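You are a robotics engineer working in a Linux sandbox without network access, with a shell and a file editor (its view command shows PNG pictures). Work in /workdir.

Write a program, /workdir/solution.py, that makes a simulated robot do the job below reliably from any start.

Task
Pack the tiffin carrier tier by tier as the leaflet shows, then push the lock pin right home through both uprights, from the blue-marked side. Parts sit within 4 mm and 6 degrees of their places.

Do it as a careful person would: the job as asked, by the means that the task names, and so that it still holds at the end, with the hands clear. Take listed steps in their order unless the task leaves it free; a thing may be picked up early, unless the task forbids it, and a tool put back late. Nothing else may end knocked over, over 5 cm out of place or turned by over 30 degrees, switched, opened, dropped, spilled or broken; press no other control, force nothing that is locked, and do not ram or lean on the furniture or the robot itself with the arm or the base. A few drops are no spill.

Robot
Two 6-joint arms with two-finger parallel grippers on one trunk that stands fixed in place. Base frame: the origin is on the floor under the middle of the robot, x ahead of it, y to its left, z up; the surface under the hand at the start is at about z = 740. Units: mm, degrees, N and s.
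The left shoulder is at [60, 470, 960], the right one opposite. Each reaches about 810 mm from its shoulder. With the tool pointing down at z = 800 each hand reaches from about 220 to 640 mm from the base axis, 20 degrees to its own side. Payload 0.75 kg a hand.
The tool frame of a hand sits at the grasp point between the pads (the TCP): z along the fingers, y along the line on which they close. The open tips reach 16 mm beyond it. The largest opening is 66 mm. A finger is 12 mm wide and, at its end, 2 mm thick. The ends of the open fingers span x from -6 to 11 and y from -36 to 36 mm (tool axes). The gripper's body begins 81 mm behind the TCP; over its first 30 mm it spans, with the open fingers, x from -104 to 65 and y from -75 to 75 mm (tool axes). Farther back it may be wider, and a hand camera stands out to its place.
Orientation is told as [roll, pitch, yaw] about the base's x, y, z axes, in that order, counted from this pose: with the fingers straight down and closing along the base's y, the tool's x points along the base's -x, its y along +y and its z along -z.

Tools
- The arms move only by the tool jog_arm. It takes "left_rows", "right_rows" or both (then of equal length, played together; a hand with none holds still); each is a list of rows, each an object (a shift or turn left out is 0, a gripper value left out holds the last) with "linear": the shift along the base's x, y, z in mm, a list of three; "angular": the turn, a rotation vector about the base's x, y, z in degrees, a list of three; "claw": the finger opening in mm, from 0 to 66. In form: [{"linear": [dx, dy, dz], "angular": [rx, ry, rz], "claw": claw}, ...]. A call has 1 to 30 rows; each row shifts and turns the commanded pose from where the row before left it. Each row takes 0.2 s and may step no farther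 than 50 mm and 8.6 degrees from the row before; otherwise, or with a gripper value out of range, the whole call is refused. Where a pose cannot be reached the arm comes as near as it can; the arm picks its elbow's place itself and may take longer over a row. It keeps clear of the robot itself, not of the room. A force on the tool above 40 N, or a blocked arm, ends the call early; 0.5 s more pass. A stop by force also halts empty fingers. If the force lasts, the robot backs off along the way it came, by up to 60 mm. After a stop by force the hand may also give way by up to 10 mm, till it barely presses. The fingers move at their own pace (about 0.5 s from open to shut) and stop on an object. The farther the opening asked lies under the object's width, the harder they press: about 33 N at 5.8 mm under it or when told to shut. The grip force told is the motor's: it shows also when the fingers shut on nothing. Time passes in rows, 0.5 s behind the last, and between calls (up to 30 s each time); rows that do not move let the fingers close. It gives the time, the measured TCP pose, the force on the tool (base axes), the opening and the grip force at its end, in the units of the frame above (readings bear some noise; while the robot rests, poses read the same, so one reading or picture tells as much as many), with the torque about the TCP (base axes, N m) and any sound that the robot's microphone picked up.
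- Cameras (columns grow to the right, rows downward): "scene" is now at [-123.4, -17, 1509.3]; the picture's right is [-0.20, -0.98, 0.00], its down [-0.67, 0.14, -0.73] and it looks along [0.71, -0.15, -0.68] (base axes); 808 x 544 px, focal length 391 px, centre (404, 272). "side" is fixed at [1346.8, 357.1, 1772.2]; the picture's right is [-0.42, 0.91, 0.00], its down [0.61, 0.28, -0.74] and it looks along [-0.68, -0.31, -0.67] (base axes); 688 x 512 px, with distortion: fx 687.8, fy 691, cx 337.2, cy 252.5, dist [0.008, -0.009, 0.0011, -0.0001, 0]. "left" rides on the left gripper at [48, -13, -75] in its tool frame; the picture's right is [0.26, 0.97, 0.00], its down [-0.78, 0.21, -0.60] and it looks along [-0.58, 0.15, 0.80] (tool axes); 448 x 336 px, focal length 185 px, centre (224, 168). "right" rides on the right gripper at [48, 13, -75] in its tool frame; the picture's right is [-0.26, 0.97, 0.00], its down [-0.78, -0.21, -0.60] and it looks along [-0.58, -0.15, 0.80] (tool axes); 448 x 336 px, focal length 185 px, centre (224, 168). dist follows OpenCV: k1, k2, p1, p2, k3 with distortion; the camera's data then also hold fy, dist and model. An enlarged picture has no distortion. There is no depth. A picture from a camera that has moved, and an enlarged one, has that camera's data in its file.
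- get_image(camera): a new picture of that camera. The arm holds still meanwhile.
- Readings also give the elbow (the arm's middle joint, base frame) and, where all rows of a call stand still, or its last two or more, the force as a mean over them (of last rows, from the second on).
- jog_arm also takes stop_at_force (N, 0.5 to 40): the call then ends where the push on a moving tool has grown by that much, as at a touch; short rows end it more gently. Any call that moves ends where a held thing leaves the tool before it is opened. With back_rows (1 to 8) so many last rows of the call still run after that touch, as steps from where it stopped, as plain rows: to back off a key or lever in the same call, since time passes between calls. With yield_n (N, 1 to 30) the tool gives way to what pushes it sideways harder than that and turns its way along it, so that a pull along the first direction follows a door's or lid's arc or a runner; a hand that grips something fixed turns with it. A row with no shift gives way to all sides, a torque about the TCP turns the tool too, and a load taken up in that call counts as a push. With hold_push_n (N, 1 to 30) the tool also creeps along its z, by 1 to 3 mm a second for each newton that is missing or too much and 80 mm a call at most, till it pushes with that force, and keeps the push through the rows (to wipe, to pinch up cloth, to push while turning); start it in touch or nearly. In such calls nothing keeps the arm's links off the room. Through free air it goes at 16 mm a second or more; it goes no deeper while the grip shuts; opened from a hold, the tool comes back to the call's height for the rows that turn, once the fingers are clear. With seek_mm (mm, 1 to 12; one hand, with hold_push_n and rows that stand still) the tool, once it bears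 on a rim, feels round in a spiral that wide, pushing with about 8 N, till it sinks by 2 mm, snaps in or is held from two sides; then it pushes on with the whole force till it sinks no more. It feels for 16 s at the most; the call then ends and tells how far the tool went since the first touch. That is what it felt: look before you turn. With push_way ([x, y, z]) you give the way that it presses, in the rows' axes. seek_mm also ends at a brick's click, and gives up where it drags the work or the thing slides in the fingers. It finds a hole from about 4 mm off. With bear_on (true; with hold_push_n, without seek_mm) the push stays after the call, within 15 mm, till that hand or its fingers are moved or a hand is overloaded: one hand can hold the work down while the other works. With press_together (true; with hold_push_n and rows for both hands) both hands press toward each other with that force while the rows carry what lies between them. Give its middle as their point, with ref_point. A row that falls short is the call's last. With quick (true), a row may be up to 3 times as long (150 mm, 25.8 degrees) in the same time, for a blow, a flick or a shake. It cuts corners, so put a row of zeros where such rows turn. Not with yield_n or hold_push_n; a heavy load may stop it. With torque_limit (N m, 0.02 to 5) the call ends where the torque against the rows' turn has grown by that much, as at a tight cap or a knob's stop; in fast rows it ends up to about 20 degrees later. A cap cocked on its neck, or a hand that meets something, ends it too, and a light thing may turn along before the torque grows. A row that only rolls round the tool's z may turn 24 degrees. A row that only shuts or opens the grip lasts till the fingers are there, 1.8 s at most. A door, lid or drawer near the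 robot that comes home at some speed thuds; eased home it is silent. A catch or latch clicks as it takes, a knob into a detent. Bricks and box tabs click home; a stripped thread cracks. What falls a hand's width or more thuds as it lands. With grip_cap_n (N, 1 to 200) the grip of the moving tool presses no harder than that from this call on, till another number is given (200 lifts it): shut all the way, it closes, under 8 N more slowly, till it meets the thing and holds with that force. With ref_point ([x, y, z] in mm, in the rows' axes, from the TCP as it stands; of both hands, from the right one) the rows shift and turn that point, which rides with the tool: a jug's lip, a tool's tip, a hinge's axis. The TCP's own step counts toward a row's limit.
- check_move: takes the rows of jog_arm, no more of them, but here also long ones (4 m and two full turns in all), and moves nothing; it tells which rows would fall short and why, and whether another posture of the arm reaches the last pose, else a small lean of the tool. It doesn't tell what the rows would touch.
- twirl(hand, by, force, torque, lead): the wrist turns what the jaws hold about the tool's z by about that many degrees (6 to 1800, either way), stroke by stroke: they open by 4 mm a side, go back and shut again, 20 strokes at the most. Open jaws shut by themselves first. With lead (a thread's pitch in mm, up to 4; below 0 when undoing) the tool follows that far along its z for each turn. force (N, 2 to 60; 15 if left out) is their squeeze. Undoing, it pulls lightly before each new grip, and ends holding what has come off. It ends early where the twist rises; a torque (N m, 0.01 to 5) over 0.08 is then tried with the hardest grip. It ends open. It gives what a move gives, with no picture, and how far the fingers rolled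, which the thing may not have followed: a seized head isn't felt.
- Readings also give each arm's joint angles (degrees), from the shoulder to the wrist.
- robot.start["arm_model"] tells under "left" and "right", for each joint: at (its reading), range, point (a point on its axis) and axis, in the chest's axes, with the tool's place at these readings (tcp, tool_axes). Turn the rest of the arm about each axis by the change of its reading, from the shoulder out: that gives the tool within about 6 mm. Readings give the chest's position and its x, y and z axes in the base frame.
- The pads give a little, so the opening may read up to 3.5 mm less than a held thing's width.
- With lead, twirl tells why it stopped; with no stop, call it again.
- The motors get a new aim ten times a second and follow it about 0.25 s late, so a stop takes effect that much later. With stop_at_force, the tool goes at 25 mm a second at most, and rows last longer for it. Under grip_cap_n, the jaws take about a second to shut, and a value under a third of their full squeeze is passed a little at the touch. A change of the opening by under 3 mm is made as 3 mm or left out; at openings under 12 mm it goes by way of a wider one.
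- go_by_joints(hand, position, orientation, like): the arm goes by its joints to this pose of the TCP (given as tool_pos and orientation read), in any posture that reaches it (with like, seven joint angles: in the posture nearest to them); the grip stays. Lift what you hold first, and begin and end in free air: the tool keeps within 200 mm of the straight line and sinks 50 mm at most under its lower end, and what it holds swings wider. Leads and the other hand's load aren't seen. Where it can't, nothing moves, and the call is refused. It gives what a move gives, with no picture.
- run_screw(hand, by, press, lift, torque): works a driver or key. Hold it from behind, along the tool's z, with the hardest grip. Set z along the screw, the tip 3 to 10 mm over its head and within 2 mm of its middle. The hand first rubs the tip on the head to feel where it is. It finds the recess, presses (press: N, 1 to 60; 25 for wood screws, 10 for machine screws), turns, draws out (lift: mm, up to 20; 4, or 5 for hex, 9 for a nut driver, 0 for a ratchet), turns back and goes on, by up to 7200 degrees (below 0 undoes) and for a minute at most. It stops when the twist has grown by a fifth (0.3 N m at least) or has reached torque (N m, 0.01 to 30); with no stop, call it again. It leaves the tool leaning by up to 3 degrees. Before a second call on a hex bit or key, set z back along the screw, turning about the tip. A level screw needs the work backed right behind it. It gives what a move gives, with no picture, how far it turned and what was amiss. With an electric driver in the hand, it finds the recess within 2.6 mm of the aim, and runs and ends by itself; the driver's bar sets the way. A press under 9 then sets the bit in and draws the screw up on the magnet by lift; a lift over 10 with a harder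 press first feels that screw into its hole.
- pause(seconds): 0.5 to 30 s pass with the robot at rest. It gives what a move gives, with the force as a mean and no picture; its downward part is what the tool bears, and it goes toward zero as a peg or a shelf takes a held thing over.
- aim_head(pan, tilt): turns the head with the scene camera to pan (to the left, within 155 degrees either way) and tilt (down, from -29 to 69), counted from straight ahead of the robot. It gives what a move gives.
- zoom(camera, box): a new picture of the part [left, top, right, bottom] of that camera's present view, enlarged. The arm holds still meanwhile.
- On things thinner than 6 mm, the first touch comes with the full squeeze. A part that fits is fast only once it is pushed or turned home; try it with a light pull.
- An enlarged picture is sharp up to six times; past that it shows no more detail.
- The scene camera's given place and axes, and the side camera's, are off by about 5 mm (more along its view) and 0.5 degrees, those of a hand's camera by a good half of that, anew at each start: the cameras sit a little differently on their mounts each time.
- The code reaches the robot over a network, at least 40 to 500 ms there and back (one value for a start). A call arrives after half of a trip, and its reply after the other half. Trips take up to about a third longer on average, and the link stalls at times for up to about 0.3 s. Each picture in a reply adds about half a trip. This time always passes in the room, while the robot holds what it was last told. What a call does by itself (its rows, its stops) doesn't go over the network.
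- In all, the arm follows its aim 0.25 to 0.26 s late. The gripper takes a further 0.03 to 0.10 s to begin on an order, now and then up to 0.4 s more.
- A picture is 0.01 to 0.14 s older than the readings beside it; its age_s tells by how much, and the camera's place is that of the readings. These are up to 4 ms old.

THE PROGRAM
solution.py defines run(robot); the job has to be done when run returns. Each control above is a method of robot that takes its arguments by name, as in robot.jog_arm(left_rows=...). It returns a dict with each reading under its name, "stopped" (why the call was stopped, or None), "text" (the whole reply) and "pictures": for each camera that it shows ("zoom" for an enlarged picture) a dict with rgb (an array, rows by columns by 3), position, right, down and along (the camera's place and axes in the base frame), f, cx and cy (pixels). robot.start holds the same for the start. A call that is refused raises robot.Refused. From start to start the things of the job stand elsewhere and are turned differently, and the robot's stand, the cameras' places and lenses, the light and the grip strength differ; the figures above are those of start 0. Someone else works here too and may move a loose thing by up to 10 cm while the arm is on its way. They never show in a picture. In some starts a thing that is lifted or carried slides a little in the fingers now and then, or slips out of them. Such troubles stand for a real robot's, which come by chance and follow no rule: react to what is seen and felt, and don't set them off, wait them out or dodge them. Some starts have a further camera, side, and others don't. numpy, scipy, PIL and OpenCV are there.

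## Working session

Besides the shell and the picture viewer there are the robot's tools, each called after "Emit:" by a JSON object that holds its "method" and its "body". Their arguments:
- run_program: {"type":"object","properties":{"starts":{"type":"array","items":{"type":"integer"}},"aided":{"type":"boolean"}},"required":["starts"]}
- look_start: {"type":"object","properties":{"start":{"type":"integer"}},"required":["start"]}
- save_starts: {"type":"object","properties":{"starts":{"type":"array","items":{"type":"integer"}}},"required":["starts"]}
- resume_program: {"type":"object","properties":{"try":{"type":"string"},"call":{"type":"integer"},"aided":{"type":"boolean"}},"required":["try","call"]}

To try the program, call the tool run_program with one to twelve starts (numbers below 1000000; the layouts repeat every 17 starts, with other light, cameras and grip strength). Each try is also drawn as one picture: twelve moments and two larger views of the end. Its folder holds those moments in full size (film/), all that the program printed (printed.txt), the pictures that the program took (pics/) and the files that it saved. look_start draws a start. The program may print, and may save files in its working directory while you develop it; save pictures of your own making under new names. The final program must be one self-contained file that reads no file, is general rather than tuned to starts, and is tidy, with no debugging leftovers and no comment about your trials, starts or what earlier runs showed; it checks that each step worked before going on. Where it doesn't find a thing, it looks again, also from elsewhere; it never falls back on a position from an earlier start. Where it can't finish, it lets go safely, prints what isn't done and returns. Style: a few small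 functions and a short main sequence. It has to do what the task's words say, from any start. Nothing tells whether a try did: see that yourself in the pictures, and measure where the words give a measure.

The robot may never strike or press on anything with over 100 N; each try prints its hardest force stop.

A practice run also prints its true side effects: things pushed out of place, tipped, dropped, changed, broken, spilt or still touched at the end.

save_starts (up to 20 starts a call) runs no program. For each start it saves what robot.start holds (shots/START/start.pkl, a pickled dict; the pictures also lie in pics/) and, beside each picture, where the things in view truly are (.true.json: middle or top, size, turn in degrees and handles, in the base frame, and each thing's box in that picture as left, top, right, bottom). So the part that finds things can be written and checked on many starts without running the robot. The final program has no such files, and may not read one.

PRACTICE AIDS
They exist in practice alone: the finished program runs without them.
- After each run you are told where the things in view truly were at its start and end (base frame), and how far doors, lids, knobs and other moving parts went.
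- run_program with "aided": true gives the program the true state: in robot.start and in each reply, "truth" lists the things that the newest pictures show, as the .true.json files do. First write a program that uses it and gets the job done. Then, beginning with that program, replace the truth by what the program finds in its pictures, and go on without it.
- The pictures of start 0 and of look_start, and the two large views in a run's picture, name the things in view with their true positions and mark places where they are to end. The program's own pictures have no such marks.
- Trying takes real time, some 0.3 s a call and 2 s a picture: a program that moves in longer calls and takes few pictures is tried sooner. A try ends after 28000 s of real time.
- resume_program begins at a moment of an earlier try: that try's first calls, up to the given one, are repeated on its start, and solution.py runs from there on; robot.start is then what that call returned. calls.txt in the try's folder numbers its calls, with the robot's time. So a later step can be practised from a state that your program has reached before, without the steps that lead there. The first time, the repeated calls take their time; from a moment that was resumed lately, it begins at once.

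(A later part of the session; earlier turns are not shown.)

```bash
cd /workdir && cat src/b_vision.py
```

```text
# --------------------------------------------------------------------- vision

Fit = namedtuple('Fit', 'pose score count weight pull')
CHANNELS = np.float32([[1 / 3, 1 / 3, 1 / 3], [0.9, -0.9, 0], [0.45, 0.45, -0.9]]).T
RANDOM = np.random.default_rng(0)
SWEEP_CELL = 4.0
FAIR_FIT, GOOD_FIT, SURE_FIT = 0.46, 0.56, 0.68


def camera_pose(data):
    left, _, right = np.linalg.svd(np.c_[data['right'], data['down'], data['along']])
    out = pose(*data['position'])
    out[:3, :3] = left @ right
    return out


class Picture:
    """A picture with its contrast-normalised gradients. Points are given in the camera's frame."""

    def __init__(self, data):
        self.rgb = np.asarray(data['rgb'], np.float32)
        self.focal, self.centre = data['f'], np.array([data['cx'], data['cy']])
        self.size = np.array(self.rgb.shape[1::-1])
        image = cv2.GaussianBlur(self.rgb, (0, 0), 1.0) @ CHANNELS
        level = 8 * (cv2.GaussianBlur(image[..., 0], (0, 0), 5) + 0.3 * image[..., 0].mean() + 1)[..., None]
        self.gradient = cv2.Sobel(image, -1, 1, 0) / level, cv2.Sobel(image, -1, 0, 1) / level
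        self.pyramid = []

    def project(self, points):
        return points[..., :2] / np.maximum(points[..., 2:], 1) * self.focal + self.centre

    def sample(self, image, points):
        """An image of this picture's size, read where the points show; zero outside."""
        return cv2.remap(image, (self.project(points) - 0.5).astype(np.float32), None, cv2.INTER_LINEAR)

    def outline(self, shape, frame):
        image = np.zeros(self.rgb.shape[:2], np.uint8)
        for block in shape.blocks:
            pixels = np.clip(self.project(apply(frame, block)), -9000, 9000).astype(np.int32)
            cv2.fillConvexPoly(image, cv2.convexHull(pixels), 1)
        return image

    def across(self, frame, points, tangents):
        """The pixels of edge samples and the edge normals there."""
        pixels = self.project(apply(frame, points))
        along = self.project(apply(frame, points + 0.1 * tangents)) - pixels
        return pixels, along[..., ::-1] * (-1, 1) / (norm(along, axis=-1, keepdims=True) + 1e-9)

    def edge_map(self, level):
        """Edge evidence in eight directions, at the size halved so many times."""
        if not self.pyramid:
            angles = np.arange(8, dtype=np.float32) * np.pi / 8
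            slopes = np.dstack([norm(self.gradient[0] * np.cos(a) + self.gradient[1] * np.sin(a), axis=2)
                                for a in angles])
            top = slopes.max(2, keepdims=True)
            sharp = np.maximum(top - 0.9 * cv2.GaussianBlur(top, (0, 0), 2)[..., None], 0)
            evidence = (slopes / (top + 1e-6)) ** 8 * sharp ** 2 / (sharp ** 2 + 0.008 ** 2)
            for _ in range(5):
                near, far = (cv2.GaussianBlur(evidence, (0, 0), blur) for blur in (1.2, 4))
                self.pyramid.append(near - 0.6 * far)
                evidence = cv2.pyrDown(evidence)
        return self.pyramid[level]

    def evidence(self, pixels, normals, level, reach=0):
        """How well a set of samples lies on edges; with a reach, for each shift by up to so many cells."""
        edges = self.edge_map(level)
        column, row = np.moveaxis(np.clip(pixels / 2 ** level, 0, np.array(edges.shape[1::-1]) - 1).astype(int), -1, 0)
        direction = np.round(np.arctan2(normals[..., 1], normals[..., 0]) * 8 / np.pi).astype(int) % 8
        if not reach:
            return edges[row, column, direction].mean(-1)
        padded = np.pad(np.moveaxis(edges, 2, 0), ((0, 0), (reach, reach), (reach, reach)))
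        return sliding_window_view(padded, (2 * reach + 1,) * 2, (1, 2))[direction, row, column].mean(-3)

    def nearest_edges(self, pixels, normals, reach):
        """How far along each normal an edge lies, and how well it agrees (0 to 1)."""
        steps = np.arange(-int(2.5 * reach + 2), int(2.5 * reach + 2) + 1)
        slope = 0
        for aside in (-2, 0, 2):
            row = pixels + aside * normals[:, ::-1] * (1, -1) - 0.5
            grid = (row[:, None] + steps[:, None] * normals[:, None]).astype(np.float32)
            for gradient, part in zip(self.gradient, normals.T):
                slope = slope + cv2.remap(gradient, grid, None, cv2.INTER_LINEAR) * part[:, None, None] / 3
        slope = norm(slope, axis=2)
        before, here, after = slope[:, :-2], slope[:, 1:-1], slope[:, 2:]
        offset = steps[1:-1] + np.clip(0.5 * (before - after) / (before - 2 * here + after - 1e-9), -0.5, 0.5)
        weight = (here >= before) * (here > after) * here ** 2 / (here ** 2 + 0.02 ** 2)
        weight *= np.exp(-0.5 * (offset / reach) ** 2)
        best = np.arange(len(pixels)), weight.argmax(1)
        return offset[best], weight[best]


def visible(picture, shape, frame, blockers):
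    """The samples of a shape that show in the picture; blockers are pairs of shape and pose."""
    points = shape.edges(position(inv(frame)))
    seen = apply(frame, points)
    pixels = picture.project(seen)
    shown = np.flatnonzero((seen[:, 2] > 15) & (pixels > 3).all(1) & (pixels < picture.size - 3).all(1))
    for blocker, place in blockers:
        rays = seen[shown] / norm(seen[shown], axis=1, keepdims=True)
        if (norm(np.cross(rays, position(place)), axis=1) < blocker.size).any():
            shown = shown[~blocker.hides(apply(inv(place), seen[shown]), position(inv(place)))]
    return points[shown], shape.tangents[shown]


def search(picture, points, tangents, start, spread):
    """Cross-entropy search, coarse to fine, for the pose at which the samples lie on edges."""
    root = np.linalg.cholesky(spread)
    some = RANDOM.permutation(len(points))[:160]
    points, tangents = points[some], tangents[some]
    moved = picture.project(apply(start @ poses(root.T), points)) - picture.project(apply(start, points))
    coarsest = int(np.clip(np.log2(np.sqrt((moved ** 2).sum((0, 2)).mean()) / 3.5), 0, 4))
    mean, cov = np.zeros(6), np.eye(6)
    for level in np.repeat(np.arange(coarsest, -1, -1), 3):
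        normals = picture.across(start @ pose(*root @ mean), points, tangents)[1]
        tries = RANDOM.multivariate_normal(mean, cov, 600)
        score = picture.evidence(picture.project(apply(start @ poses(tries @ root.T), points)), normals, level)
        best = tries[np.argsort(0.005 * abs(score.max()) * (tries ** 2).sum(1) - score)[:30]]
        mean, cov = best.mean(0), 1.6 * np.cov(best.T) + 0.05 * cov
    return start @ pose(*root @ mean)


def sweep(picture, kind, camera, place, rest, blockers):
    """The likeliest poses of a part that rests so within 30 mm of a place: three level ones, then five tilted ones."""
    shape, resting, middle = kind.shape, kind.shape.resting(rest), apply(inv(camera), place[None])[0]
    level = int(np.clip(np.log2(SWEEP_CELL * picture.focal / middle[2]), 0, 4))
    cell = 2 ** level * middle[2] / picture.focal
    reach, step = int(30 / cell) + 1, min(8, np.degrees(9 / shape.size))
    tilts = poses([(0, 0, 0, x * step, y * step, 0) for x, y in product(range(-3, 4), repeat=2) if x * x + y * y < 11])
    votes, frames = [], []
    for angle in np.arange(0, 360 if rest else kind.turn, np.degrees(9 / shape.radius)):
        start = inv(camera) @ pose(*place, rz=angle) @ resting
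        points, tangents = visible(picture, shape, start, blockers + [(shape, start)])
        some = RANDOM.permutation(len(points))[:120]
        if len(some) >= 25:
            maps = picture.evidence(*picture.across(start @ tilts, points[some], tangents[some]), level, reach)
            for tilt, shifts in zip(tilts, maps):
                row, column = np.unravel_index(shifts.argmax(), shifts.shape)
                shifted = camera @ pose(cell * (column - reach), cell * (row - reach)) @ start @ tilt
                votes.append(shifts.max())
                frames.append(slid_to(shifted, camera, place[2] + resting[2, 3]))
    ranked = [frames[i] for i in np.argsort(votes)[::-1]]
    return (distinct((frame for frame in ranked if lean(frame) < 1), 3, shape)
            + distinct((frame for frame in ranked if lean(frame) > 1), 5, shape))


def distinct(frames, count, shape):
    """So many of the first poses that put the shape in clearly different places."""
    chosen = []
    for frame in frames:
        if all(norm(apply(frame - other, shape.corners), axis=1).max() > 0.3 * shape.size for other in chosen):
            chosen.append(frame)
        if len(chosen) == count:
            break
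    return chosen


def spin(picture, points, tangents, start, reach):
    """The pose turned about its own z, within reach, so that most samples lie on edges."""
    frames = start @ poses(np.arange(-reach, reach, 0.7)[:, None] * np.eye(6)[5])
    return frames[picture.evidence(*picture.across(frames, points, tangents), 1).argmax()]


def refine(picture, points, tangents, frame, start, spread):
    """Gauss-Newton steps on the distances to the nearest edges. The worst confirmed shift or turn weighs in the score."""
    for reach in (3, 2.5, 2, 1.5, 1.5, 1.5):
        pixels, normals = picture.across(frame, points, tangents)
        offset, weight = picture.nearest_edges(pixels, normals, reach)
        nudged = picture.project(apply(frame @ poses(0.01 * np.eye(6)), points))
        slope = ((nudged - pixels) * normals).sum(2) / 0.01
        scale = picture.focal / apply(frame, points)[:, 2]
        trust = weight * min(0.2, 30 / len(points)) / (0.5 ** 2 + (0.15 * scale) ** 2)
        score = (weight.mean() + min(np.average(weight, weights=row ** 2 + 1e-3) for row in slope)) / 2
        fit = Fit(frame, score, len(points), slope * trust @ slope.T, slope * trust @ offset)
        frame = frame @ pose(*solve(fit.weight + inv(spread), fit.pull - solve(spread, twist(start, frame))))
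    return fit


def fit_floor(frame):
    """The spread that is left in the best of fits: most along the line of sight, where only size tells."""
    sight = np.r_[0.01 * position(inv(frame)), 0, 0, 0]
    return np.diag(np.square(np.repeat((0.25, 0.15), 3))) + np.outer(sight, sight)


def fit_shape(picture, shape, start, spread, blockers, solid=True):
    """The best of the fits from the expected pose, from a search around it and from a sweep of the heading."""
    def samples(frame):
        return visible(picture, shape, frame, blockers + [(shape, frame)] * solid)

    def better(fit, frame):
        shown = samples(frame)
        other = refine(picture, *shown, frame, start, spread) if len(shown[0]) >= 25 else fit
        return other if other.score > fit.score else fit

    best = better(Fit(start, 0, 0, None, None), start)
    if best.count and (best.score < SURE_FIT or np.trace(spread - fit_floor(start)) > 12):
        best = better(best, search(picture, *samples(start), start, spread))
    if best.count and spread[5, 5] > 9 and len(samples(best.pose)[0]):
        best = better(best, spin(picture, *samples(best.pose), best.pose, 3 * np.sqrt(spread[5, 5])))
    return best


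class TableView:
    """A picture as the table would look from straight above, with the outlines of some known parts."""

    PITCH = 3.0
    GRID = np.dstack(np.meshgrid(np.arange(190, 961, PITCH), np.arange(-690, 691, PITCH), indexing='ij'))

    def __init__(self, picture, camera, parts):
        self.picture, self.camera = picture, camera
        self.outlines = {part: picture.outline(part.shape, inv(camera) @ part.pose()) for part in parts}
        colours = self.sample(picture.rgb, 0)[(abs(self.GRID - (490, 0)) < (200, 500)).all(2)]
        colours = np.log(colours[colours.any(1)] + 8)
        warm_first = np.argsort(colours[:, 2] - colours[:, 0])
        self.wood = np.median(colours[warm_first[len(colours) // 7:len(colours) // 2]], axis=0)

    def sample(self, image, height):
        points = np.dstack([self.GRID, np.full(self.GRID.shape[:2], TABLE + height)])
        return self.picture.sample(image, apply(inv(self.camera), points))

    def covered(self, parts, height=0, margin=9):
        image = sum((self.outlines.get(part, 0) for part in parts), np.zeros(self.picture.rgb.shape[:2], np.uint8))
        return cv2.dilate(self.sample(image, height), np.ones((2 * int(margin / self.PITCH) + 1,) * 2)) > 0

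    def colours(self, height):
        red, green, blue = np.moveaxis(np.log(self.sample(self.picture.rgb, height) + 8) - self.wood, 2, 0)
        return np.dstack([(red + green + blue) / 3, red - green, blue - green])

    def coloured(self, kind, raised):
        """Points on patches of the kind's colour."""
        height, slack = kind.blob[1] + raised, COLOUR_SLACK.get(kind.colour, (0.6, 0.2, 0.25))
        like = np.exp(-0.5 * (((self.colours(height) - kind.colour) / slack) ** 2).sum(2))
        return self.blobs(like, kind.blob[0], height)

    def strange(self, kind, earlier):
        """Points on patches of any colour that stand out from their surroundings and from an earlier view."""
        now = self.colours(kind.blob[1])
        around = cv2.medianBlur(np.uint8(np.clip(50 * now + 150, 0, 255)), 41) / 50 - 3
        stands_out, changed = (np.minimum(norm((now - other) * (1, 2, 2), axis=2) / 0.6, 1) ** 2
                               for other in (around, earlier.colours(kind.blob[1])))
        return self.blobs(stands_out * changed, *kind.blob)

    def blobs(self, like, radius, height):
        """The middles of patches of about that radius outside the known parts, the likeliest first."""
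        like = like * ~self.covered(self.outlines, height, margin=3)
        near, far = (cv2.GaussianBlur(like, (0, 0), share * radius / self.PITCH) for share in (0.7, 1.3))
        score = near - far
        peaks = (score == cv2.dilate(score, np.ones((7, 7)))) & (score > 0.015) & (self.GRID[..., 0] < 800)
        for place in self.GRID[peaks][np.argsort(-score[peaks])]:
            for _ in range(3):
                weight = (like > 0.3) * (norm(self.GRID - place, axis=2) < 1.5 * radius) + 1e-9 * near
                place = np.average(self.GRID, axis=(0, 1), weights=weight)
            yield np.r_[place, TABLE + height]

    def tones(self):
        """Brightness, red over green and blue over red on the table's plane."""
        light, red, blue = np.moveaxis(cv2.medianBlur(self.colours(0).astype(np.float32), 3), 2, 0)
        return light, red, blue - red

    def cells(self, points):
        index = np.round((points[..., :2] - self.GRID[0, 0]) / self.PITCH).astype(int)
        return tuple(np.moveaxis(np.clip(index, 0, np.array(self.GRID.shape[:2]) - 1), -1, 0))

    def room(self, lifted, points):
        """For each grid point, how far the bare table reaches around it, without the lifted parts and up to the points."""
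        light, red, cool = self.tones()
        bare = (light > -0.85) & (abs(red) < 0.25) & (cool > -0.43) & (cool < 0.32 + 0.3 * np.maximum(light, 0))
        bare &= cv2.morphologyEx(light, cv2.MORPH_GRADIENT, np.ones((3, 3))) < 0.3
        bare = cv2.medianBlur((bare | self.covered(lifted)).astype(np.uint8), 3)
        taken = np.zeros_like(bare)
        taken[self.cells(points)] = taken[[0, -1]] = taken[:, [0, -1]] = 1
        bare[cv2.dilate(taken, np.ones((5, 5))) > 0] = 0
        return cv2.distanceTransform(bare, cv2.DIST_L2, 5) * self.PITCH

    def basket(self):
        """Points on a box around the teal cloth, big enough for the basket that it lies in."""
        _, red, blue = np.moveaxis(self.colours(70), 2, 0)
        teal = cv2.morphologyEx(np.uint8((red < -0.55) & (blue > 0.25)), cv2.MORPH_OPEN, np.ones((9, 9)))
        cloth = self.GRID[(teal > 0) & ~self.covered(self.outlines, 70)]
        if len(cloth) < 400:
            return np.zeros((0, 3))
        low, high = np.percentile(cloth, (1, 99), axis=0) + [(-60, -45), (60, 45)]
        return np.array(list(product(*np.linspace(low, high, 16).T, TABLE + np.array([40, 75, 110]))))

    def leaflet(self):
        """Points on a wall along the foot of the tall white things at the back."""
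        light, _, cool = self.tones()
        white = np.uint8((light > -0.2) & (cool > 0.28) & (self.GRID[..., 0] > 640) & ~self.covered(self.outlines))
        for operation, size in ((cv2.MORPH_CLOSE, (3, 31)), (cv2.MORPH_OPEN, (15, 15))):
            white = cv2.morphologyEx(white, operation, np.ones(size))
        labels = cv2.connectedComponents(white)[1]
        tall = (np.isin(labels, labels[-30:]) & (labels > 0)).astype(np.uint8)
        foot = self.GRID[tall > cv2.erode(tall, np.ones((3, 3)))][::4]
        return np.array([(*place, TABLE + z) for place in foot for z in range(20, 261, 30)]).reshape(-1, 3)


# ----------------------------------------------------------------- estimation

class Belief:
    """A Kalman filter over small corrections, six numbers to a key."""

    def __init__(self):
        self.slots, self.mean, self.cov = {}, np.zeros(0), np.zeros((0, 0))

    def __getitem__(self, key):
        return self.mean[self.slots[key]]

    def reset(self, key, spread):
        if key not in self.slots:
            self.slots[key] = slice(len(self.mean), len(self.mean) + 6)
            self.mean, self.cov = np.pad(self.mean, (0, 6)), np.pad(self.cov, (0, 6))
        self.drift(key, spread, keep=0)

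    def drift(self, key, spread, keep=1.0):
        slot = self.slots[key]
        self.mean[slot] *= keep
        self.cov[slot] *= keep
        self.cov[:, slot] *= keep
        self.cov[slot, slot] += np.diag(np.square(spread))

    def slope(self, predict, keys):
        """How the predicted pose changes with each number of the state."""
        middle, slope = predict(), np.zeros((6, len(self.mean)))
        for key in set(keys):
            for i in range(self.slots[key].start, self.slots[key].stop):
                self.mean[i] += 0.01
                slope[:, i] = twist(middle, predict()) / 0.01
                self.mean[i] -= 0.01
        return slope

    def spread(self, predict, keys):
        slope = self.slope(predict, keys)
        return slope @ self.cov @ slope.T

    def update(self, predict, keys, fit):
        """Take in a fit of the predicted pose."""
        damping = inv(np.eye(6) + fit.weight @ fit_floor(fit.pose))
        weight, pull = damping @ fit.weight, damping @ fit.pull
        prior = self.mean.copy()
        for _ in range(2):
            slope = self.slope(predict, keys)
            gain = self.cov @ slope.T @ inv(np.eye(6) + weight @ slope @ self.cov @ slope.T)
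            miss = slope @ (self.mean - prior) - twist(fit.pose, predict())
            self.mean = prior + gain @ (weight @ miss + pull)
        self.cov = self.cov - gain @ weight @ slope @ self.cov
        self.cov = (self.cov + self.cov.T) / 2


class Part:
    """A part that lies loose (no holder), is in a hand, or is packed on another part."""

    def __init__(self, kind, belief):
        self.kind, self.shape, self.belief = kind, kind.shape, belief
        self.holder, self.anchor, self.known = None, np.eye(4), False
        self.fallen, self.held_width, self.moves = False, 0, 0

    def set(self, frame, spread, holder=None):
        self.holder, self.known = holder, True
        self.anchor = inv(holder.pose()) @ frame if holder else frame
        self.belief.reset(self, spread * self.kind.freedom)
        if not holder:
            self.fallen = bool(self.kind.falls and lean(frame) > FALLEN_LEAN)

    def foot(self):
        """The point under the part's origin at the height of its lowest corner."""
        return np.r_[position(self.pose())[:2], apply(self.pose(), self.shape.corners)[:, 2].min()]

    def lose(self):
        self.holder, self.known = None, False

    def loosen(self, shift, turn):
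        self.belief.drift(self, np.repeat((shift, turn), 3) * self.freedom())

    def root(self):
        """The part that this one is packed into in the end, or itself."""
        return self.holder.root() if isinstance(self.holder, Part) else self

    def freedom(self):
        """A frame that stands flat on the table stays so, with all that is packed into it."""
        root = self.root()
        return self.kind.freedom * (FLAT if root.kind is FRAME and not root.holder and lean(root.pose()) < 2 else ANY)

    def pose(self):
        frame = self.anchor @ pose(*self.belief[self])
        return self.holder.pose() @ frame if self.holder else frame

    def keys(self):
        return [self] + (self.holder.keys() if self.holder else [])
```

```bash
cd /workdir && cat src/c_arm.py src/d_cell.py
```

```text
# ----------------------------------------------------------- arms and cameras

UPPER_ARM, FOREARM, WRIST = np.array([59.55, 0, 300]), 300.0, 199.7
FRICTION, FRICTION_PER_SAG = np.array([0.33, 0.42, 0.36, 0.15, 0.15, 0.35]), np.array([0, 0.28, 0.18, 0, 0, 0])
FLEX = np.array([1.2, 1.2, 1.2, 0.3, 0.3, 0.3])


def links(shoulder, joints):
    """The frames of the upper arm, forearm and wrist, and of the tool."""
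    upper = pose(*shoulder, rz=joints[0]) @ pose(ry=joints[1])
    fore = upper @ pose(*UPPER_ARM, ry=joints[2] - 90)
    wrist = fore @ pose(FOREARM, rx=joints[3]) @ pose(ry=joints[4])
    return upper, fore, wrist, wrist @ pose(rx=joints[5]) @ pose(WRIST, ry=90)


def joints_for(shoulder, tools):
    """The joint angles for one tool pose or many; not a number where out of reach."""
    x, y, z = np.moveaxis(tools[..., :3, 3] - WRIST * tools[..., :3, 2] - shoulder, -1, 0)
    upper = norm(UPPER_ARM)
    with np.errstate(invalid='ignore'):
        bend = np.arccos((x * x + y * y + z * z - upper ** 2 - FOREARM ** 2) / (2 * upper * FOREARM))
    rise = np.arctan2(z, np.hypot(x, y)) + np.arctan2(FOREARM * np.sin(bend), upper + FOREARM * np.cos(bend))
    swing, pitch, kink = np.arctan2(y, x), bend - rise, np.arctan2(UPPER_ARM[0], UPPER_ARM[2])
    fore = Rotation.from_euler('ZY', np.nan_to_num(np.stack([swing, pitch], -1)).reshape(-1, 2)).as_matrix()
    hand = np.swapaxes(fore.reshape(tools[..., :3, :3].shape), -1, -2) @ tools[..., :3, :3]
    return np.degrees(np.stack([swing, np.pi / 2 - kink - rise, bend + kink,
                                np.arctan2(hand[..., 1, 2], -hand[..., 2, 2]),
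                                np.arccos(np.clip(hand[..., 0, 2], -1, 1)),
                                np.arctan2(hand[..., 0, 1], -hand[..., 0, 0])], -1))


def strain(joints, reserve=1.0):
    """How awkward a posture is; infinite near the joints' limits, a stretched elbow or a straight wrist."""
    low = np.array([-120, -80, 20, -110, 12, -173]) + reserve * np.array([0, 0, 14, 20, 10, 8])
    high = np.array([120, 69, 160, 110, 124, 173]) - reserve * np.array([0, 4, 10, 20, 6, 8])
    _, _, elbow, fore, _, roll = np.moveaxis(joints, -1, 0)
    cost = (np.maximum(60 - elbow, 0) / 15) ** 2 + (fore / 45) ** 2 + (roll / 160) ** 4
    return np.where(((joints > low) & (joints < high)).all(-1), cost, np.inf)


class Camera:
    """The head camera, or the one that rides on an arm."""

    def __init__(self, name, robot, belief, arm=None):
        self.name, self.robot, self.belief, self.arm = name, robot, belief, arm
        data = robot.get_image(camera=name)['pictures'][name]
        self.lens = Picture(data)
        self.mount = inv(arm.reading) @ camera_pose(data) if arm else camera_pose(data)
        belief.reset(self, (2, 2, 3, 0.25, 0.25, 0.25) if arm else (4, 4, 7, 0.4, 0.4, 0.4))

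    def pose(self):
        frame = self.mount @ pose(*self.belief[self])
        return self.arm.pose() @ frame if self.arm else frame

    def keys(self):
        return [self] + (self.arm.keys() if self.arm else [])

    def overview(self):
        return Picture(self.robot.get_image(camera=self.name)['pictures'][self.name])

    def zoom(self, low, high):
        """An enlarged picture that covers this box of pixels as far as it is in view."""
        size = self.lens.size
        low, high = np.clip(low, 0, size), np.clip(high, 0, size)
        half = size / 2 * np.clip(((high - low) / size).max(), 1 / 6, 0.99)
        middle = np.clip((low + high) / 2, half, size - half)
        box = np.r_[middle - half, middle + half].round(2).tolist()
        return Picture(self.robot.zoom(camera=self.name, box=box)['pictures']['zoom'])


class Arm:
    """An arm that is aimed past its sag and friction. Its poses are true ones, as far as they are known."""

    def __init__(self, hand, robot, belief):
        self.hand, self.robot, self.belief = hand, robot, belief
        self.side = 1 if hand == 'left' else -1
        self.shoulder = np.array(robot.start['chest position']) + (60, 470 * self.side, 0)
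        self.base, self.offsets, self.flex = self.keys()
        belief.reset(self.base, (4, 4, 4, 0.4, 0.4, 0.4))
        belief.reset(self.offsets, (0.6, 0.6, 0.7, 2.2, 2.2, 2.2))
        belief.reset(self.flex, FLEX)
        self.read(robot.start)
        self.restart()
        self.camera = Camera(hand, robot, belief, self)
        self.calibrated, self.origin, self.friction = False, None, FRICTION

    def keys(self):
        return [(self.hand, name) for name in ('base', 'offsets', 'flex')]

    def read(self, reply):
        tool = pose(*reply[self.hand + '_tool_pos'])
        tool[:3, :3] = Rotation.from_euler('xyz', reply[self.hand + '_orientation'], degrees=True).as_matrix()
        self.reading, self.opening = tool @ DOWN, reply[self.hand + '_grip_width']
        slack = np.linspace(0, 1.5, 4)[:, None] * (self.shoulder - position(tool)) / 700
        options = joints_for(self.shoulder, poses(np.pad(slack, ((0, 0), (0, 3)))) @ self.reading)
        self.joints = options[np.isfinite(options).all(1).argmax()]

    def restart(self):
        """Take the robot's command to be the one that holds the arm where it is."""
        self.aim = links(self.shoulder, self.joints - self.sag(self.joints))[-1]
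        self.way, self.trim = np.zeros(6), np.zeros(6)

    def sag(self, joints):
        upper, fore, wrist, tool = (frame[:3, :3] for frame in links(self.shoulder, joints))
        upper_load, fore_load, tool_load = np.cross([upper @ UPPER_ARM / 300, fore[:, 0], tool[:, 2]], (0, 0, -1))
        return np.array([0, upper[:, 1] @ (0.9 * upper_load + 0.62 * fore_load + 0.2 * tool_load),
                         fore[:, 1] @ (0.55 * fore_load + 0.2 * tool_load),
                         0.5 * fore[:, 0] @ tool_load, 0.35 * wrist[:, 1] @ tool_load, 0])

    def stand(self):
        return pose(*self.shoulder) @ pose(*self.belief[self.base])

    def pose_at(self, joints):
        return self.stand() @ links(np.zeros(3), joints + self.belief[self.offsets])[-1] @ pose(*self.belief[self.flex])

    def pose(self):
        return self.pose_at(self.joints)

    def joints_at(self, tools):
        tools = inv(self.stand()) @ tools @ inv(pose(*self.belief[self.flex]))
        return joints_for(np.zeros(3), tools) - self.belief[self.offsets]

    def strain(self, tools, reserve=1.0):
        return strain(self.joints_at(tools), reserve)

    def within_reach(self, tool, reserve):
        """The tool pose, leaned towards the shoulder as far as need be."""
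        x, y, _ = self.shoulder - position(tool)
        leans = poses(np.arange(40)[:, None] * np.array([0, 0, 0, -y, x, 0]) / np.hypot(x, y))
        leaned = pose(*position(tool)) @ leans @ pose(*-position(tool)) @ tool
        return leaned[np.isfinite(self.strain(leaned, reserve)).argmax()]

    def fingers(self):
        return hand_shape(round(self.opening), True)

    def shapes(self):
        """The gripper and the forearm, each with its pose."""
        return [(hand_shape(round(self.opening)), self.pose()), (forearm_shape(), links(self.shoulder, self.joints)[1])]

    def send(self, rows):
        for first in range(0, len(rows), 30):
            reply = self.robot.jog_arm(**{self.hand + '_rows': rows[first:first + 30]})
            self.read(reply)
            if reply['stopped'] or 'short by' in reply['text']:
                self.read(self.robot.pause(seconds=0.5))
                self.restart()
                raise Trouble('the %s arm was stopped: %s' % (self.hand, reply['stopped'] or 'out of reach'))

    def follow(self, path, free=True):
        """Go through these postures, one to a row. In free air, learn from what is missed."""
        rows, last, start = [], self.joints, self.joints
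        for joints in path:
            moved = abs(joints - last) > 0.06
            self.way, last = np.where(moved, np.sign(joints - last), self.way), np.where(moved, joints, last)
            sag = self.sag(joints)
            drag = self.way * (self.friction + FRICTION_PER_SAG * abs(sag))
            aim = links(self.shoulder, joints - sag + drag + self.trim)[-1]
            step = (twist(self.aim, aim).reshape(2, 3) @ self.aim[:3, :3].T)
            count = int(max(norm(step, axis=1) / (48, 8.3))) + 1
            rows += [{'linear': (step[0] / count).tolist(), 'angular': (step[1] / count).tolist()}] * count
            self.aim = aim
        self.send(rows + [{}, {}])
        missed, short = free * (path[-1] - self.joints), len(path) < 8
        self.trim = np.clip(self.trim + (0.4 if short else 0.6) * missed, -2, 2)
        self.friction = np.clip(self.friction + 0.1 * short * missed * self.way, 0, 1.5)
        keep = np.exp(-norm(self.joints - start) / 60)
        self.belief.drift(self.flex, FLEX * np.sqrt(1 - keep ** 2), keep)

    def move(self, goal, step=10, free=True):
        """Take the tool straight to a pose; it leans where it could not get there otherwise."""
        path = self.joints_at(np.array([self.within_reach(tool, 0.2) for tool in between(self.pose(), goal, step)]))
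        if np.isinf(strain(path[-1], reserve=0)) or not np.isfinite(path).all():
            raise Trouble('the %s arm cannot reach that far' % self.hand)
        self.follow(path, free)

    def miss(self, goal, points=np.zeros((1, 3)), way=np.zeros(3)):
        """How far these points of the tool frame are from their goal; along the way it counts little."""
        gaps = apply(self.pose(), points) - apply(goal, points)
        return norm(gaps - 0.65 * np.outer(gaps @ way, way), axis=1).max()

    def settle(self, goal, tolerance, points=np.zeros((1, 3)), way=np.zeros(3)):
        for _ in range(4):
            if self.miss(goal, points, way) > tolerance:
                self.move(goal, step=8)

    def claw(self, opening):
        self.send([{'claw': float(opening)}, {}, {}])


def joint_path(start, end):
    """Postures a row apart, slowing down towards the end."""
    count = int(1.4 * (abs(end - start) / (3.5, 3, 4, 6, 6, 7)).max()) + 1
    return end + (start - end) * np.linspace(1, 0, count + 1)[1:, None] ** 1.4


# -------------------------------------------------------------------- looking

Attempt = namedtuple('Attempt', 'score fit pose spread')


class Cell:
    """The robot and all that it knows about the table."""

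    def __init__(self, robot):
        self.robot, self.belief = robot, Belief()
        self.arms = [Arm(hand, robot, self.belief) for hand in ('left', 'right')]
        robot.aim_head(pan=0, tilt=50)
        self.head = Camera('scene', robot, self.belief)
        self.stock = [Part(kind, self.belief) for kind in KINDS for _ in range(kind.count)]
        self.frame, self.fences, self.view, self.stale = self.stock[0], np.zeros((0, 3)), None, True
        self.refuted, self.first_view = [], None

    def known(self, *kinds):
        return [part for part in self.stock if part.root().known and any(part.kind is kind for kind in kinds or KINDS)]

    def loose(self, *kinds):
        return [part for part in self.known(*kinds) if not part.holder]

    def missing(self, kind):
        return [part for part in self.stock if part.kind is kind and not part.known]

    def packed(self, *kinds):
        return [part for kind in kinds for part in self.stock if part.kind is kind and part.root() is not part]

    def held(self, arm=None):
        return next((part for part in self.stock if part.holder in ([arm] if arm else self.arms)), None)

    def blockers(self, camera, part):
        shapes = [(other.shape, other.pose()) for other in self.known() if other is not part]
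        for arm in self.arms:
            shapes += [(arm.fingers(), arm.pose())] if arm is camera.arm else arm.shapes()
        return [(shape, inv(camera.pose()) @ place) for shape, place in shapes]

    def relation(self, camera, part):
        """The part's pose before the camera, and the keys that it depends on."""
        return lambda: inv(camera.pose()) @ part.pose(), camera.keys() + part.keys()

    def spread(self, camera, part):
        predict, keys = self.relation(camera, part)
        return self.belief.spread(predict, keys) + fit_floor(predict()) + 0.15 * np.eye(6)

    def picture(self, camera, parts):
        """An enlarged picture of wherever these parts may be."""
        pixels = []
        for part in parts:
            root = np.linalg.cholesky(self.spread(camera, part))
            frames = inv(camera.pose()) @ part.pose() @ poses(2.5 * np.r_[root.T, -root.T])
            pixels.append(camera.lens.project(apply(frames, part.shape.corners)).reshape(-1, 2))
        pixels = np.vstack(pixels)
        return camera.zoom(pixels.min(0) - 4, pixels.max(0) + 4)

    def fit(self, camera, picture, part, wider=0):
        spread = self.spread(camera, part) + np.diag(np.square(wider * part.freedom()))
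        return fit_shape(picture, part.shape, inv(camera.pose()) @ part.pose(), spread, self.blockers(camera, part))

    def measure(self, camera, picture, part):
        """Update a part from a picture: True if it is seen, False if it is not there, None if hidden."""
        predict, keys = self.relation(camera, part)
        fit = self.fit(camera, picture, part)
        shown = fit.count
        if shown < 30:
            return None
        for wider in (6, 0, 9):
            if fit.score < GOOD_FIT:
                other = self.fit(camera, picture, part, wider)
                fit = other if other.score > fit.score + 0.01 * wider else fit
        change = twist(predict(), fit.pose)
        jumped = change @ solve(self.spread(camera, part), change) > 30
        if fit.score < (GOOD_FIT if jumped else FAIR_FIT):
            return False if shown >= 60 else None
        if jumped:
            part.root().loosen(6 + norm(change[:3]), 6 + norm(change[3:]))
        self.belief.update(predict, keys, fit)
        return True

    def look(self, camera, *parts):
        picture = self.picture(camera, parts)
        return [self.measure(camera, picture, part) for part in parts]

    def calibrate(self, arm):
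        """Find how a hand's camera sits, from its picture of the fingertips."""
        def predict():
            return inv(arm.camera.pose()) @ arm.pose()

        pixels = arm.camera.lens.project(apply(predict(), arm.fingers().points))
        picture = arm.camera.zoom(pixels.min(0) - 15, pixels.max(0) + 15)
        fit = fit_shape(picture, arm.fingers(), predict(), self.belief.spread(predict, [arm.camera]), [], solid=False)
        if fit.score > SURE_FIT:
            self.belief.update(predict, [arm.camera], fit)
            arm.calibrated = True

    def attempt(self, camera, picture, part, start):
        """Fit a part from a guess. The score favours standing level and is zero for an unlikely fit."""
        tilted = lean(start) > 1
        spread = np.array([5, 5, 6, 5, 5, 4] if tilted else [5, 5, 0.2 if part.kind is FRAME else 4, 0.1, 0.1, 4])
        part.set(start, spread)
        fit = self.fit(camera, picture, part)
        found = camera.pose() @ fit.pose
        likely = fit.count >= (0.4 * len(part.shape.points) if camera.arm else 60) and abs(found - start)[2, 3] < 28
        part.lose()
        return Attempt(likely * (fit.score - 0.02 * tilted), fit, slid_to(found, camera.pose(), start[2, 3]), spread)

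    def find(self, camera, part, places, rests=(0,)):
        """Try to find a part about one of these places on a line of sight: turned any way, tilted or fallen."""
        kind = part.kind
        middle = apply(inv(camera.pose()), places[-1:] + (0, 0, 0.4 * kind.shape.corners[:, 2].max()))[0]
        pixel, half = camera.lens.project(middle), 0.8 * (kind.shape.size + 40) * camera.lens.focal / middle[2]
        picture = camera.zoom(pixel - half, pixel + half)
        attempts = [self.attempt(camera, picture, part, start) for place, rest in product(places, rests)
                    for start in sweep(picture, kind, camera.pose(), place, rest, self.blockers(camera, part))]
        for _ in range(3):
            attempts.sort(key=lambda attempt: -attempt.score)
            attempts += [self.attempt(camera, picture, part, best.pose) for best in attempts[:1]]
        best = max(attempts, key=lambda attempt: attempt.score, default=None)
        if not best or not self.credible(kind, best):
            return False
        part.set(best.pose if best.spread[3] > 1 else level(best.pose, best.pose[2, 3]), best.spread * (2, 2, 1, 1, 1, 2))
        self.belief.update(*self.relation(camera, part), best.fit)
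        if kind is FRAME:
            self.face_blue(camera, picture)
        return True

    def credible(self, kind, find):
        """Whether a find is good enough and no known part. It takes more if it lies fallen or it was refuted before."""
        others = [other.pose() for other in self.known() if kind is not FRAME and other is not self.frame]
        refuted = any(apart(find.pose, other) < 60 for other in self.refuted)
        needed = SURE_FIT if refuted else (GOOD_FIT + SURE_FIT) / 2 if lean(find.pose) > FALLEN_LEAN else GOOD_FIT
        return find.score > needed and all(norm(twist(find.pose, other)[:3]) > 15 for other in others)

    def refute(self, part):
        self.refuted.append(part.pose())
        part.lose()

    def face_blue(self, camera, picture):
        """Turn the frame's axes so that +x is the blue-marked side."""
        band = np.array([list(product([UPRIGHT_X], range(-6, 7, 2), range(140, 155, 2)))], float)
        blues = []
        for angle in (0, 180):
            points = apply(inv(camera.pose()) @ self.frame.pose() @ pose(rz=angle), band)
            red, _, blue = picture.sample(picture.rgb, points)[0].T
            blues.append(np.log((blue + 8) / (red + 8)).mean())
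        if blues[1] > blues[0]:
            self.frame.set(self.frame.pose() @ pose(rz=180), 3 * self.frame.freedom())
            self.measure(camera, picture, self.frame)

    def places(self, camera, kind, spot, thorough):
        """Where a part may stand whose patch shows at that spot: on the table or, if thorough, on other things."""
        ray = position(camera.pose()) - spot
        rest = np.r_[spot[:2], TABLE + (0 if kind is FRAME else 5)]
        if not thorough:
            return rest[None]
        if kind is FRAME:
            return rest + np.outer((0, -30, -60, 30), ray * (1, 1, 0) / ray[2])
        top = 5 + (TIER_HEIGHT - 5) * len(self.packed(*TIERS))
        stacked = rest + np.outer((max(top - 42, 0), top, 150), ray / ray[2])
        near = [place for place in stacked for frame in self.known(FRAME) if apart(pose(*place), frame.pose()) < 100]
        return np.array([rest, rest + 25 * ray / ray[2], *near])

    def find_all(self, camera, picture, kind, thorough=False):
        """Try the likeliest patches, coloured or strange; whether all parts of the kind are known then."""
        top = self.packed(*TIERS)[-1:] if kind is FRAME else []
        view = TableView(picture, camera.pose(), self.known(kind) if thorough else self.known())
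        coloured = view.coloured(top[0].kind, top[0].pose()[2, 3] - TABLE) if top else view.coloured(kind, 0)
        strange = view.strange(kind, self.first_view) if kind.falls and self.first_view and not thorough else ()
        for spots, rests, patience in ((strange, (0, *kind.falls), 4), (coloured, (0,), 6)):
            for spot in spots:
                if not self.missing(kind) or not patience:
                    break
                places = self.places(camera, kind, spot, thorough)
                patience -= not self.find(camera, self.missing(kind)[0], places, rests)
        return not self.missing(kind)

    def survey(self):
        """Check the parts that lie loose, and look for those that are missing."""
        for part in self.loose():
            just_moved = part is self.frame and part.moves and not self.packed(GREEN)
            if just_moved or self.look(self.head, part) == [False]:
                self.find(self.head, part, part.foot()[None])
        picture = self.head.overview()
        for kind in filter(self.missing, KINDS):
            self.find_all(self.head, picture, kind)
        self.view = TableView(picture, self.head.pose(), self.known())
        self.first_view = self.first_view or self.view
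        self.fences, self.stale = np.vstack([self.view.leaflet(), self.view.basket()]), False
```

```bash
cd /workdir && sed -n 1,300p src/e_task.py
```

```text
# ------------------------------------------------------------------- planning

# A seat is a pose on a holder (None is the table). The pauses are distances on the way in.
Seat = namedtuple('Seat', 'holder place pauses cost')
Plan = namedtuple('Plan', 'cost arm part grip seat')
BACK_OFF, LIFT, ABOVE_FRAME = 75, 25, UPRIGHT_TOP + 12
SEAT_Z = {GREEN.name: 4.0, YELLOW.name: 47.0, RED.name: 90.0, LID.name: 133.0}
LEAFLET = (GREEN, RICE, YELLOW, POT, RED, CURRY, LID, PIN)


def seat_pose(seat, part, distance=0):
    place = seat.holder.pose() @ seat.place if seat.holder else seat.place
    return place @ pose(x=-distance) if part.kind is PIN and seat.holder else pose(z=distance) @ place


def seats_for(cell, kind):
    """The free places for this kind of part. Those in a tier make up for half of that tier's offset."""
    if kind is PIN:
        place = pose(UPRIGHT_X + 1.5 + PIN_HEAD, 0, HOLE_Z, rz=180)
        return [Seat(cell.frame, place, (176, 160, 147, 100, 50, 22, 9), 0)]
    if kind.name in SEAT_Z:
        holder, z = cell.frame, SEAT_Z[kind.name]
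        places = [pose(z=z, rz=angle) for angle in range(0, 360, 15 if kind is LID else 180)]
    else:
        holder = cell.packed(*TIERS)[-1]
        z = SEAT_Z[holder.kind.name] + FLOOR_Z
        places = [pose(rz=angle) @ pose(0, BOX_KNOB_Y + 0.3, FLOOR_Z) for angle in (0, 180)]
    if kind is POT:
        places = [pose(x, y, FLOOR_Z, rz=angle) for x, y, angle in product((24, -24), (24, -24), range(0, 360, 15))]
    halfway = pose(*position(inv(holder.pose()) @ cell.frame.pose())[:2] / 2)
    entry = ABOVE_FRAME - z
    pauses = (entry, entry - 20, 14) if kind in TIERS else (entry, 48, 22)
    taken = [position(inv(holder.pose()) @ part.pose()) for part in cell.packed(kind)]
    free = [place for place in places if all(norm(position(place) - other) > 20 for other in taken)]
    return [Seat(holder, halfway @ place, pauses, 0) for place in free]


def table_seats(cell, part, cost, rest=0, movable=()):
    """Free places on the bare table, with any heading, the cheapest first."""
    room = cell.view.room([part, *movable], obstacles(cell, part, *movable))
    places = TableView.GRID[::4, ::4][room[::4, ::4] > part.kind.blob[0]]
    if not len(places):
        return []
    frames = poses([(*place, TABLE, 0, 0, angle) for place in places for angle in range(-180, 180, 15)])
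    frames = frames @ part.shape.resting(rest)
    outline = part.shape.points[::len(part.shape.points) // 80]
    gaps = room[cell.view.cells(apply(frames, outline))].min(1)
    costs = np.where(gaps > 8, cost(frames) + (np.maximum(20 - gaps, 0) / 9) ** 2, np.inf)
    order = np.argsort(costs)[:np.isfinite(costs).sum()]
    return [Seat(None, frames[i], (40, 20), costs[i]) for i in np.r_[order[:100], order[100::len(order) // 600 + 1]]]


def obstacles(cell, *ignored):
    """Points on all things but these parts."""
    return np.vstack([cell.fences] + [apply(part.pose(), part.shape.points)
                                      for part in cell.known() if part not in ignored])


def clearance(arm, tool, opening, points):
    """The room that the gripper and forearm have from the points, the boards and the robot's trunk."""
    hand = hand_shape(round(opening))
    near = apply(inv(tool), points)
    near = near[(abs(near - (-25, 0, -110)) < (115, 100, 150)).all(1)]
    _, fore, _, _ = links(arm.shoulder, np.nan_to_num(arm.joints_at(tool)))
    along = apply(inv(fore), points)
    along[:, 0] -= np.clip(along[:, 0], 0, FOREARM)
    x, _, z = apply(tool, hand.corners[hand.corners[:, 2] < 0]).min(0)
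    return min(hand.distance(near), norm(along, axis=1).min(initial=np.inf) - 40, z - TABLE - 9, x - TRUNK_X)


def crowding(arm, tools, opening, points):
    """A cost for too little room at these tool poses."""
    room = 10
    for tool in tools:
        room = min(room, clearance(arm, tool, opening, points))
        if room < 1:
            return np.inf
    return ((10 - room) / 3.5) ** 2


def backed_off(tools, distance):
    """Tool poses drawn back so far, midway between straight up and along the fingers, in the plane of the pads."""
    way = (0, 0, 1) - tools[..., :3, 2] - tools[..., 2:3, 1] * tools[..., :3, 1]
    return poses(np.concatenate([distance * way / norm(way, axis=-1, keepdims=True), 0 * way], -1)) @ tools


def taking_strain(arm, tools):
    """The strain of taking a part with these tool poses; the edge of the arm's range is the last resort."""
    def total(reserve):
        at, lifted, backed = (arm.strain(stage, reserve)
                              for stage in (tools, pose(z=LIFT) @ tools, backed_off(tools, BACK_OFF)))
        return np.maximum(at, lifted) + 0.2 * backed

    return np.minimum(total(1), total(0.3) + 6)


def taking_crowding(plan, points):
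    tools = [backed_off(plan.part.pose() @ plan.grip.tool, distance) for distance in (0, 30, BACK_OFF)]
    return crowding(plan.arm, tools + [pose(z=70) @ tools[-1]], plan.grip.width + 16, points)


def putting_crowding(plan, points):
    entry, near, home = (seat_pose(plan.seat, plan.part, distance) @ plan.grip.tool
                         for distance in plan.seat.pauses[:2] + (0,))
    tools = [home, *between(home, near, 28), *between(near, plan.arm.within_reach(entry, 0.7), 40)]
    return crowding(plan.arm, tools, plan.grip.width + 10, points)


def options(arm, part, seats, taking):
    """All plans within this arm's reach; their cost leaves out the room around the hand."""
    in_hand = taking and part.holder is arm
    grips = part.kind.grips + part.kind.fallen_grips * part.fallen
    if in_hand:
        grips = [Grip(inv(part.pose()) @ arm.pose(), part.held_width, 0)]
    tools, _, costs = map(np.array, zip(*grips))
    if taking and not in_hand:
        costs = costs + taking_strain(arm, part.pose() @ tools)
    usable = np.flatnonzero(np.isfinite(costs))
    if not seats or not len(usable):
        return []
    costs = costs[usable, None] + [seat.cost for seat in seats]
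    for share in (0, 1):
        ends = np.array([seat_pose(seat, part, seat.pauses[1] * share) for seat in seats])
        costs = costs + arm.strain(ends @ tools[usable, None], reserve=0.4 if in_hand else 1) / 2
    return [Plan(costs[g, s], arm, part, grips[usable[g]], seats[s]) for g, s in np.argwhere(np.isfinite(costs))]


def choose(cell, parts, seats, arms=None, taking=True):
    """The least awkward way to take one of the parts to one of the seats, or None."""
    plans = [plan for part in parts for arm in arms or ([part.holder] if part.holder else cell.arms)
             for plan in options(arm, part, seats, taking)]
    points = {part: obstacles(cell, part) for part in parts}
    best, limit, known = None, np.inf, {}
    for plan in sorted(plans, key=lambda plan: plan.cost):
        cost = plan.cost
        if cost > limit:
            break
        ends = [(taking_crowding, plan.part.pose())] * (taking and not plan.part.holder)
        for crowded, place in ends + [(putting_crowding, seat_pose(plan.seat, plan.part))]:
            key = crowded, plan.arm, plan.part, ((place @ plan.grip.tool).round(2) + 0).tobytes()
            if cost < limit:
                known[key] = known[key] if key in known else crowded(plan, points[plan.part])
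                cost += known[key]
        if cost < limit:
            best, limit = plan._replace(cost=cost), cost - 0.1
    return best


def aside(cell, parts, cost, rests=(0,)):
    """The best way to put one of the parts on a free spot of the table, or None."""
    plans = [choose(cell, [part], table_seats(cell, part, cost, rest)) for part, rest in product(parts, rests)]
    return min(filter(None, plans), key=lambda plan: plan.cost, default=None)


def out_of_way(cell, parts, frame):
    """The best way to stand one of the parts well off this place of the frame, yet near it."""
    return aside(cell, parts, lambda frames: np.where(apart(frames, frame) < 170, np.inf,
                                                      ((apart(frames, frame) - 260) / 80) ** 2))


def frame_cost(cell, frames):
    """How hard packing is with the frame here: both arms have to reach it, the right one its blue side."""
    left, right = (apart(frames, arm.stand()) for arm in cell.arms)
    turned = abs((heading(frames) + 105 + 180) % 360 - 180)
    pin_entry_x = (frames @ pose(x=260))[..., 0, 3]
    excess = [(left - 580) / 25, (right - 525) / 25, (turned - 15) / 12, (205 - pin_entry_x) / 12]
    return (np.maximum(excess, 0) ** 2).sum(0)


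def frame_plan(cell):
    """A move towards having the empty frame where it is easy to pack, or None if it can stay."""
    def in_way(frames):
        return np.array([apart(frames, part.pose()) < 85 + part.shape.radius for part in small])

    frame, held, small = cell.frame, cell.held(), cell.known(RICE, CURRY, POT)
    stands = frame is not held and lean(frame.pose()) < 2
    worth = frame_cost(cell, frame.pose()) - 2 - 2 * frame.moves if stands else np.inf
    if worth < 0:
        return None
    if frame is not held:
        seats = table_seats(cell, frame, lambda frames: frame_cost(cell, frames) + 1.5 * in_way(frames).sum(0),
                            movable=small)
        if not seats or seats[0].cost > worth:
            return None
        blocking = [held] if held else [part for part, blocks in zip(small, in_way(seats[0].place)) if blocks]
        plan = out_of_way(cell, blocking, seats[0].place)
        if plan or held:
            return plan
    seats = table_seats(cell, frame, lambda frames: frame_cost(cell, frames))
    return choose(cell, [frame], [seat for seat in seats if seat.cost < worth])


def righting_plan(cell, parts):
    """The way to tip a fallen part until it sinks onto its foot, or else to lay it with its knob towards an arm."""
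    def cost(frames):
        middle, knob = (np.array([apart(frames @ pose(z=z), arm.stand()) for arm in cell.arms]) for z in (0, 100))
        return (((middle - 430) / 80) ** 2 + (knob - middle + 100) / 40).min(0)

    return next(filter(None, (aside(cell, parts, cost, (rest, -rest)) for rest in (38, 90, 145))), None)


def packing_plan(cell, kind):
    """The way to pack one more of this kind: straight, or by way of the table for another hand or grip."""
    def second_move(frames):
        costs = [plan.cost + taking_strain(plan.arm, frames @ plan.grip.tool) for plan in seconds]
        return np.where(apart(frames, cell.frame.pose()) < 150, np.inf, np.min(costs, axis=0))

    loose = cell.loose(kind)
    parts = [cell.held()] if cell.held() else [part for part in loose if in_frame(cell, part.pose())] or loose
    if all(part.fallen for part in parts):
        return righting_plan(cell, parts)
    parts, seats = [part for part in parts if not part.fallen], seats_for(cell, kind)
    straight = choose(cell, parts, seats)
    if straight and straight.cost < 5:
        return straight
    seconds = list(filter(None, (choose(cell, parts[:1], seats, [arm], taking=False) for arm in cell.arms)))
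    detour = aside(cell, parts, second_move) if seconds else None
    if detour and (not straight or detour.cost + 2 + 3 * detour.part.moves < straight.cost):
        return detour
    return straight


def next_plan(cell, kind):
    held = cell.held()
    plan = None if cell.packed(GREEN) else frame_plan(cell)
    if not plan and held and held.kind is not kind:
        return out_of_way(cell, [held], cell.frame.pose())
    return plan or packing_plan(cell, kind)


# --------------------------------------------------------------------- moving

def in_frame(cell, place, reach=70):
    return cell.frame.known and not cell.frame.holder and apart(place, cell.frame.pose()) < reach


def withdraw(cell, arm, lift=0):
    """Draw the hand and its load straight out of the frame; anywhere else, just lift them so far."""
    part = cell.held(arm)
    way = np.array([0.0, 0, lift])
    if in_frame(cell, arm.pose(), 110):
        lowest = part.foot()[2] if part else arm.pose()[2, 3] - FINGER_Z
        way[2] = max(lift, TABLE + ABOVE_FRAME - lowest)
    if part and part.kind is PIN and cell.frame.known:
        x, y, z = position(inv(cell.frame.pose()) @ part.pose() @ pose(PIN_TIP))
        if abs(x) < UPRIGHT_X + 25 and np.hypot(y, z - HOLE_Z) < 10:
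            way = -part.pose()[:3, 0] * max(UPRIGHT_X + 20 - x, 0)
    if norm(way) > 8:
        arm.move(pose(*way) @ arm.pose(), step=6, free=False)


def raised(arm, tool, height):
    """The tool pose moved up so high, drawn in towards the shoulder as far as need be."""
    inward = np.r_[arm.shoulder[:2] - position(tool)[:2], 0]
    for share in (0, 0.02, 0.04, 0.06, 0.09, 0.12, 0.16, 0.2, 0.25, -0.1, -0.2):
        high = pose(*share * inward) @ pose(z=max(TABLE + height - tool[2, 3], 0)) @ tool
        if np.isfinite(arm.strain(high, reserve=0.3)):
            return high
    return tool


def arch(arm, goal, height):
    """Postures that go straight up, across at that height, and straight down to the goal."""
    up, over = raised(arm, arm.pose(), height), raised(arm, goal, height)
    path = np.vstack([arm.joints_at(between(arm.pose(), up, 20)), joint_path(*arm.joints_at(np.array([up, over]))),
                      arm.joints_at(between(over, goal, 20))])
    return path[np.isfinite(path).all(1)]


def tightness(cell, arm, path, opening):
    """A cost for the room that the hand and its load lack along a path."""
    part = cell.held(arm)
    points, cost = obstacles(cell, part), 0
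    for joints in path:
        tool = arm.pose_at(joints)
        room = clearance(arm, tool, opening, points)
        if part:
            near = apply(inv(tool @ inv(arm.pose()) @ part.pose()), points)
            room = min(room, part.shape.distance(near[norm(near, axis=1) < part.shape.size + 25]))
        cost += max(22 - room, 0) + 5 * max(3 - room, 0)
    return cost


def travel(cell, arm, goal, opening=None):
    """Go to a tool pose in the lowest arch that clears all things, with the other arm parked."""
    if np.isinf(arm.strain(goal, reserve=0)):
        raise Trouble('the %s arm cannot reach that far' % arm.hand)
    withdraw(cell, arm)
    best, least = None, np.inf
    for height in (100, 140, 190, 240, 280, 320) if cell.frame.known else (320,):
        if 0.15 * height < least:
            path = arch(arm, goal, height)
            cost = 0.15 * height + tightness(cell, arm, path, max(opening or 0, arm.opening))
            if cost < least:
                best, least = path, cost
    arm.follow(best)
    if opening:
        arm.claw(opening)
```

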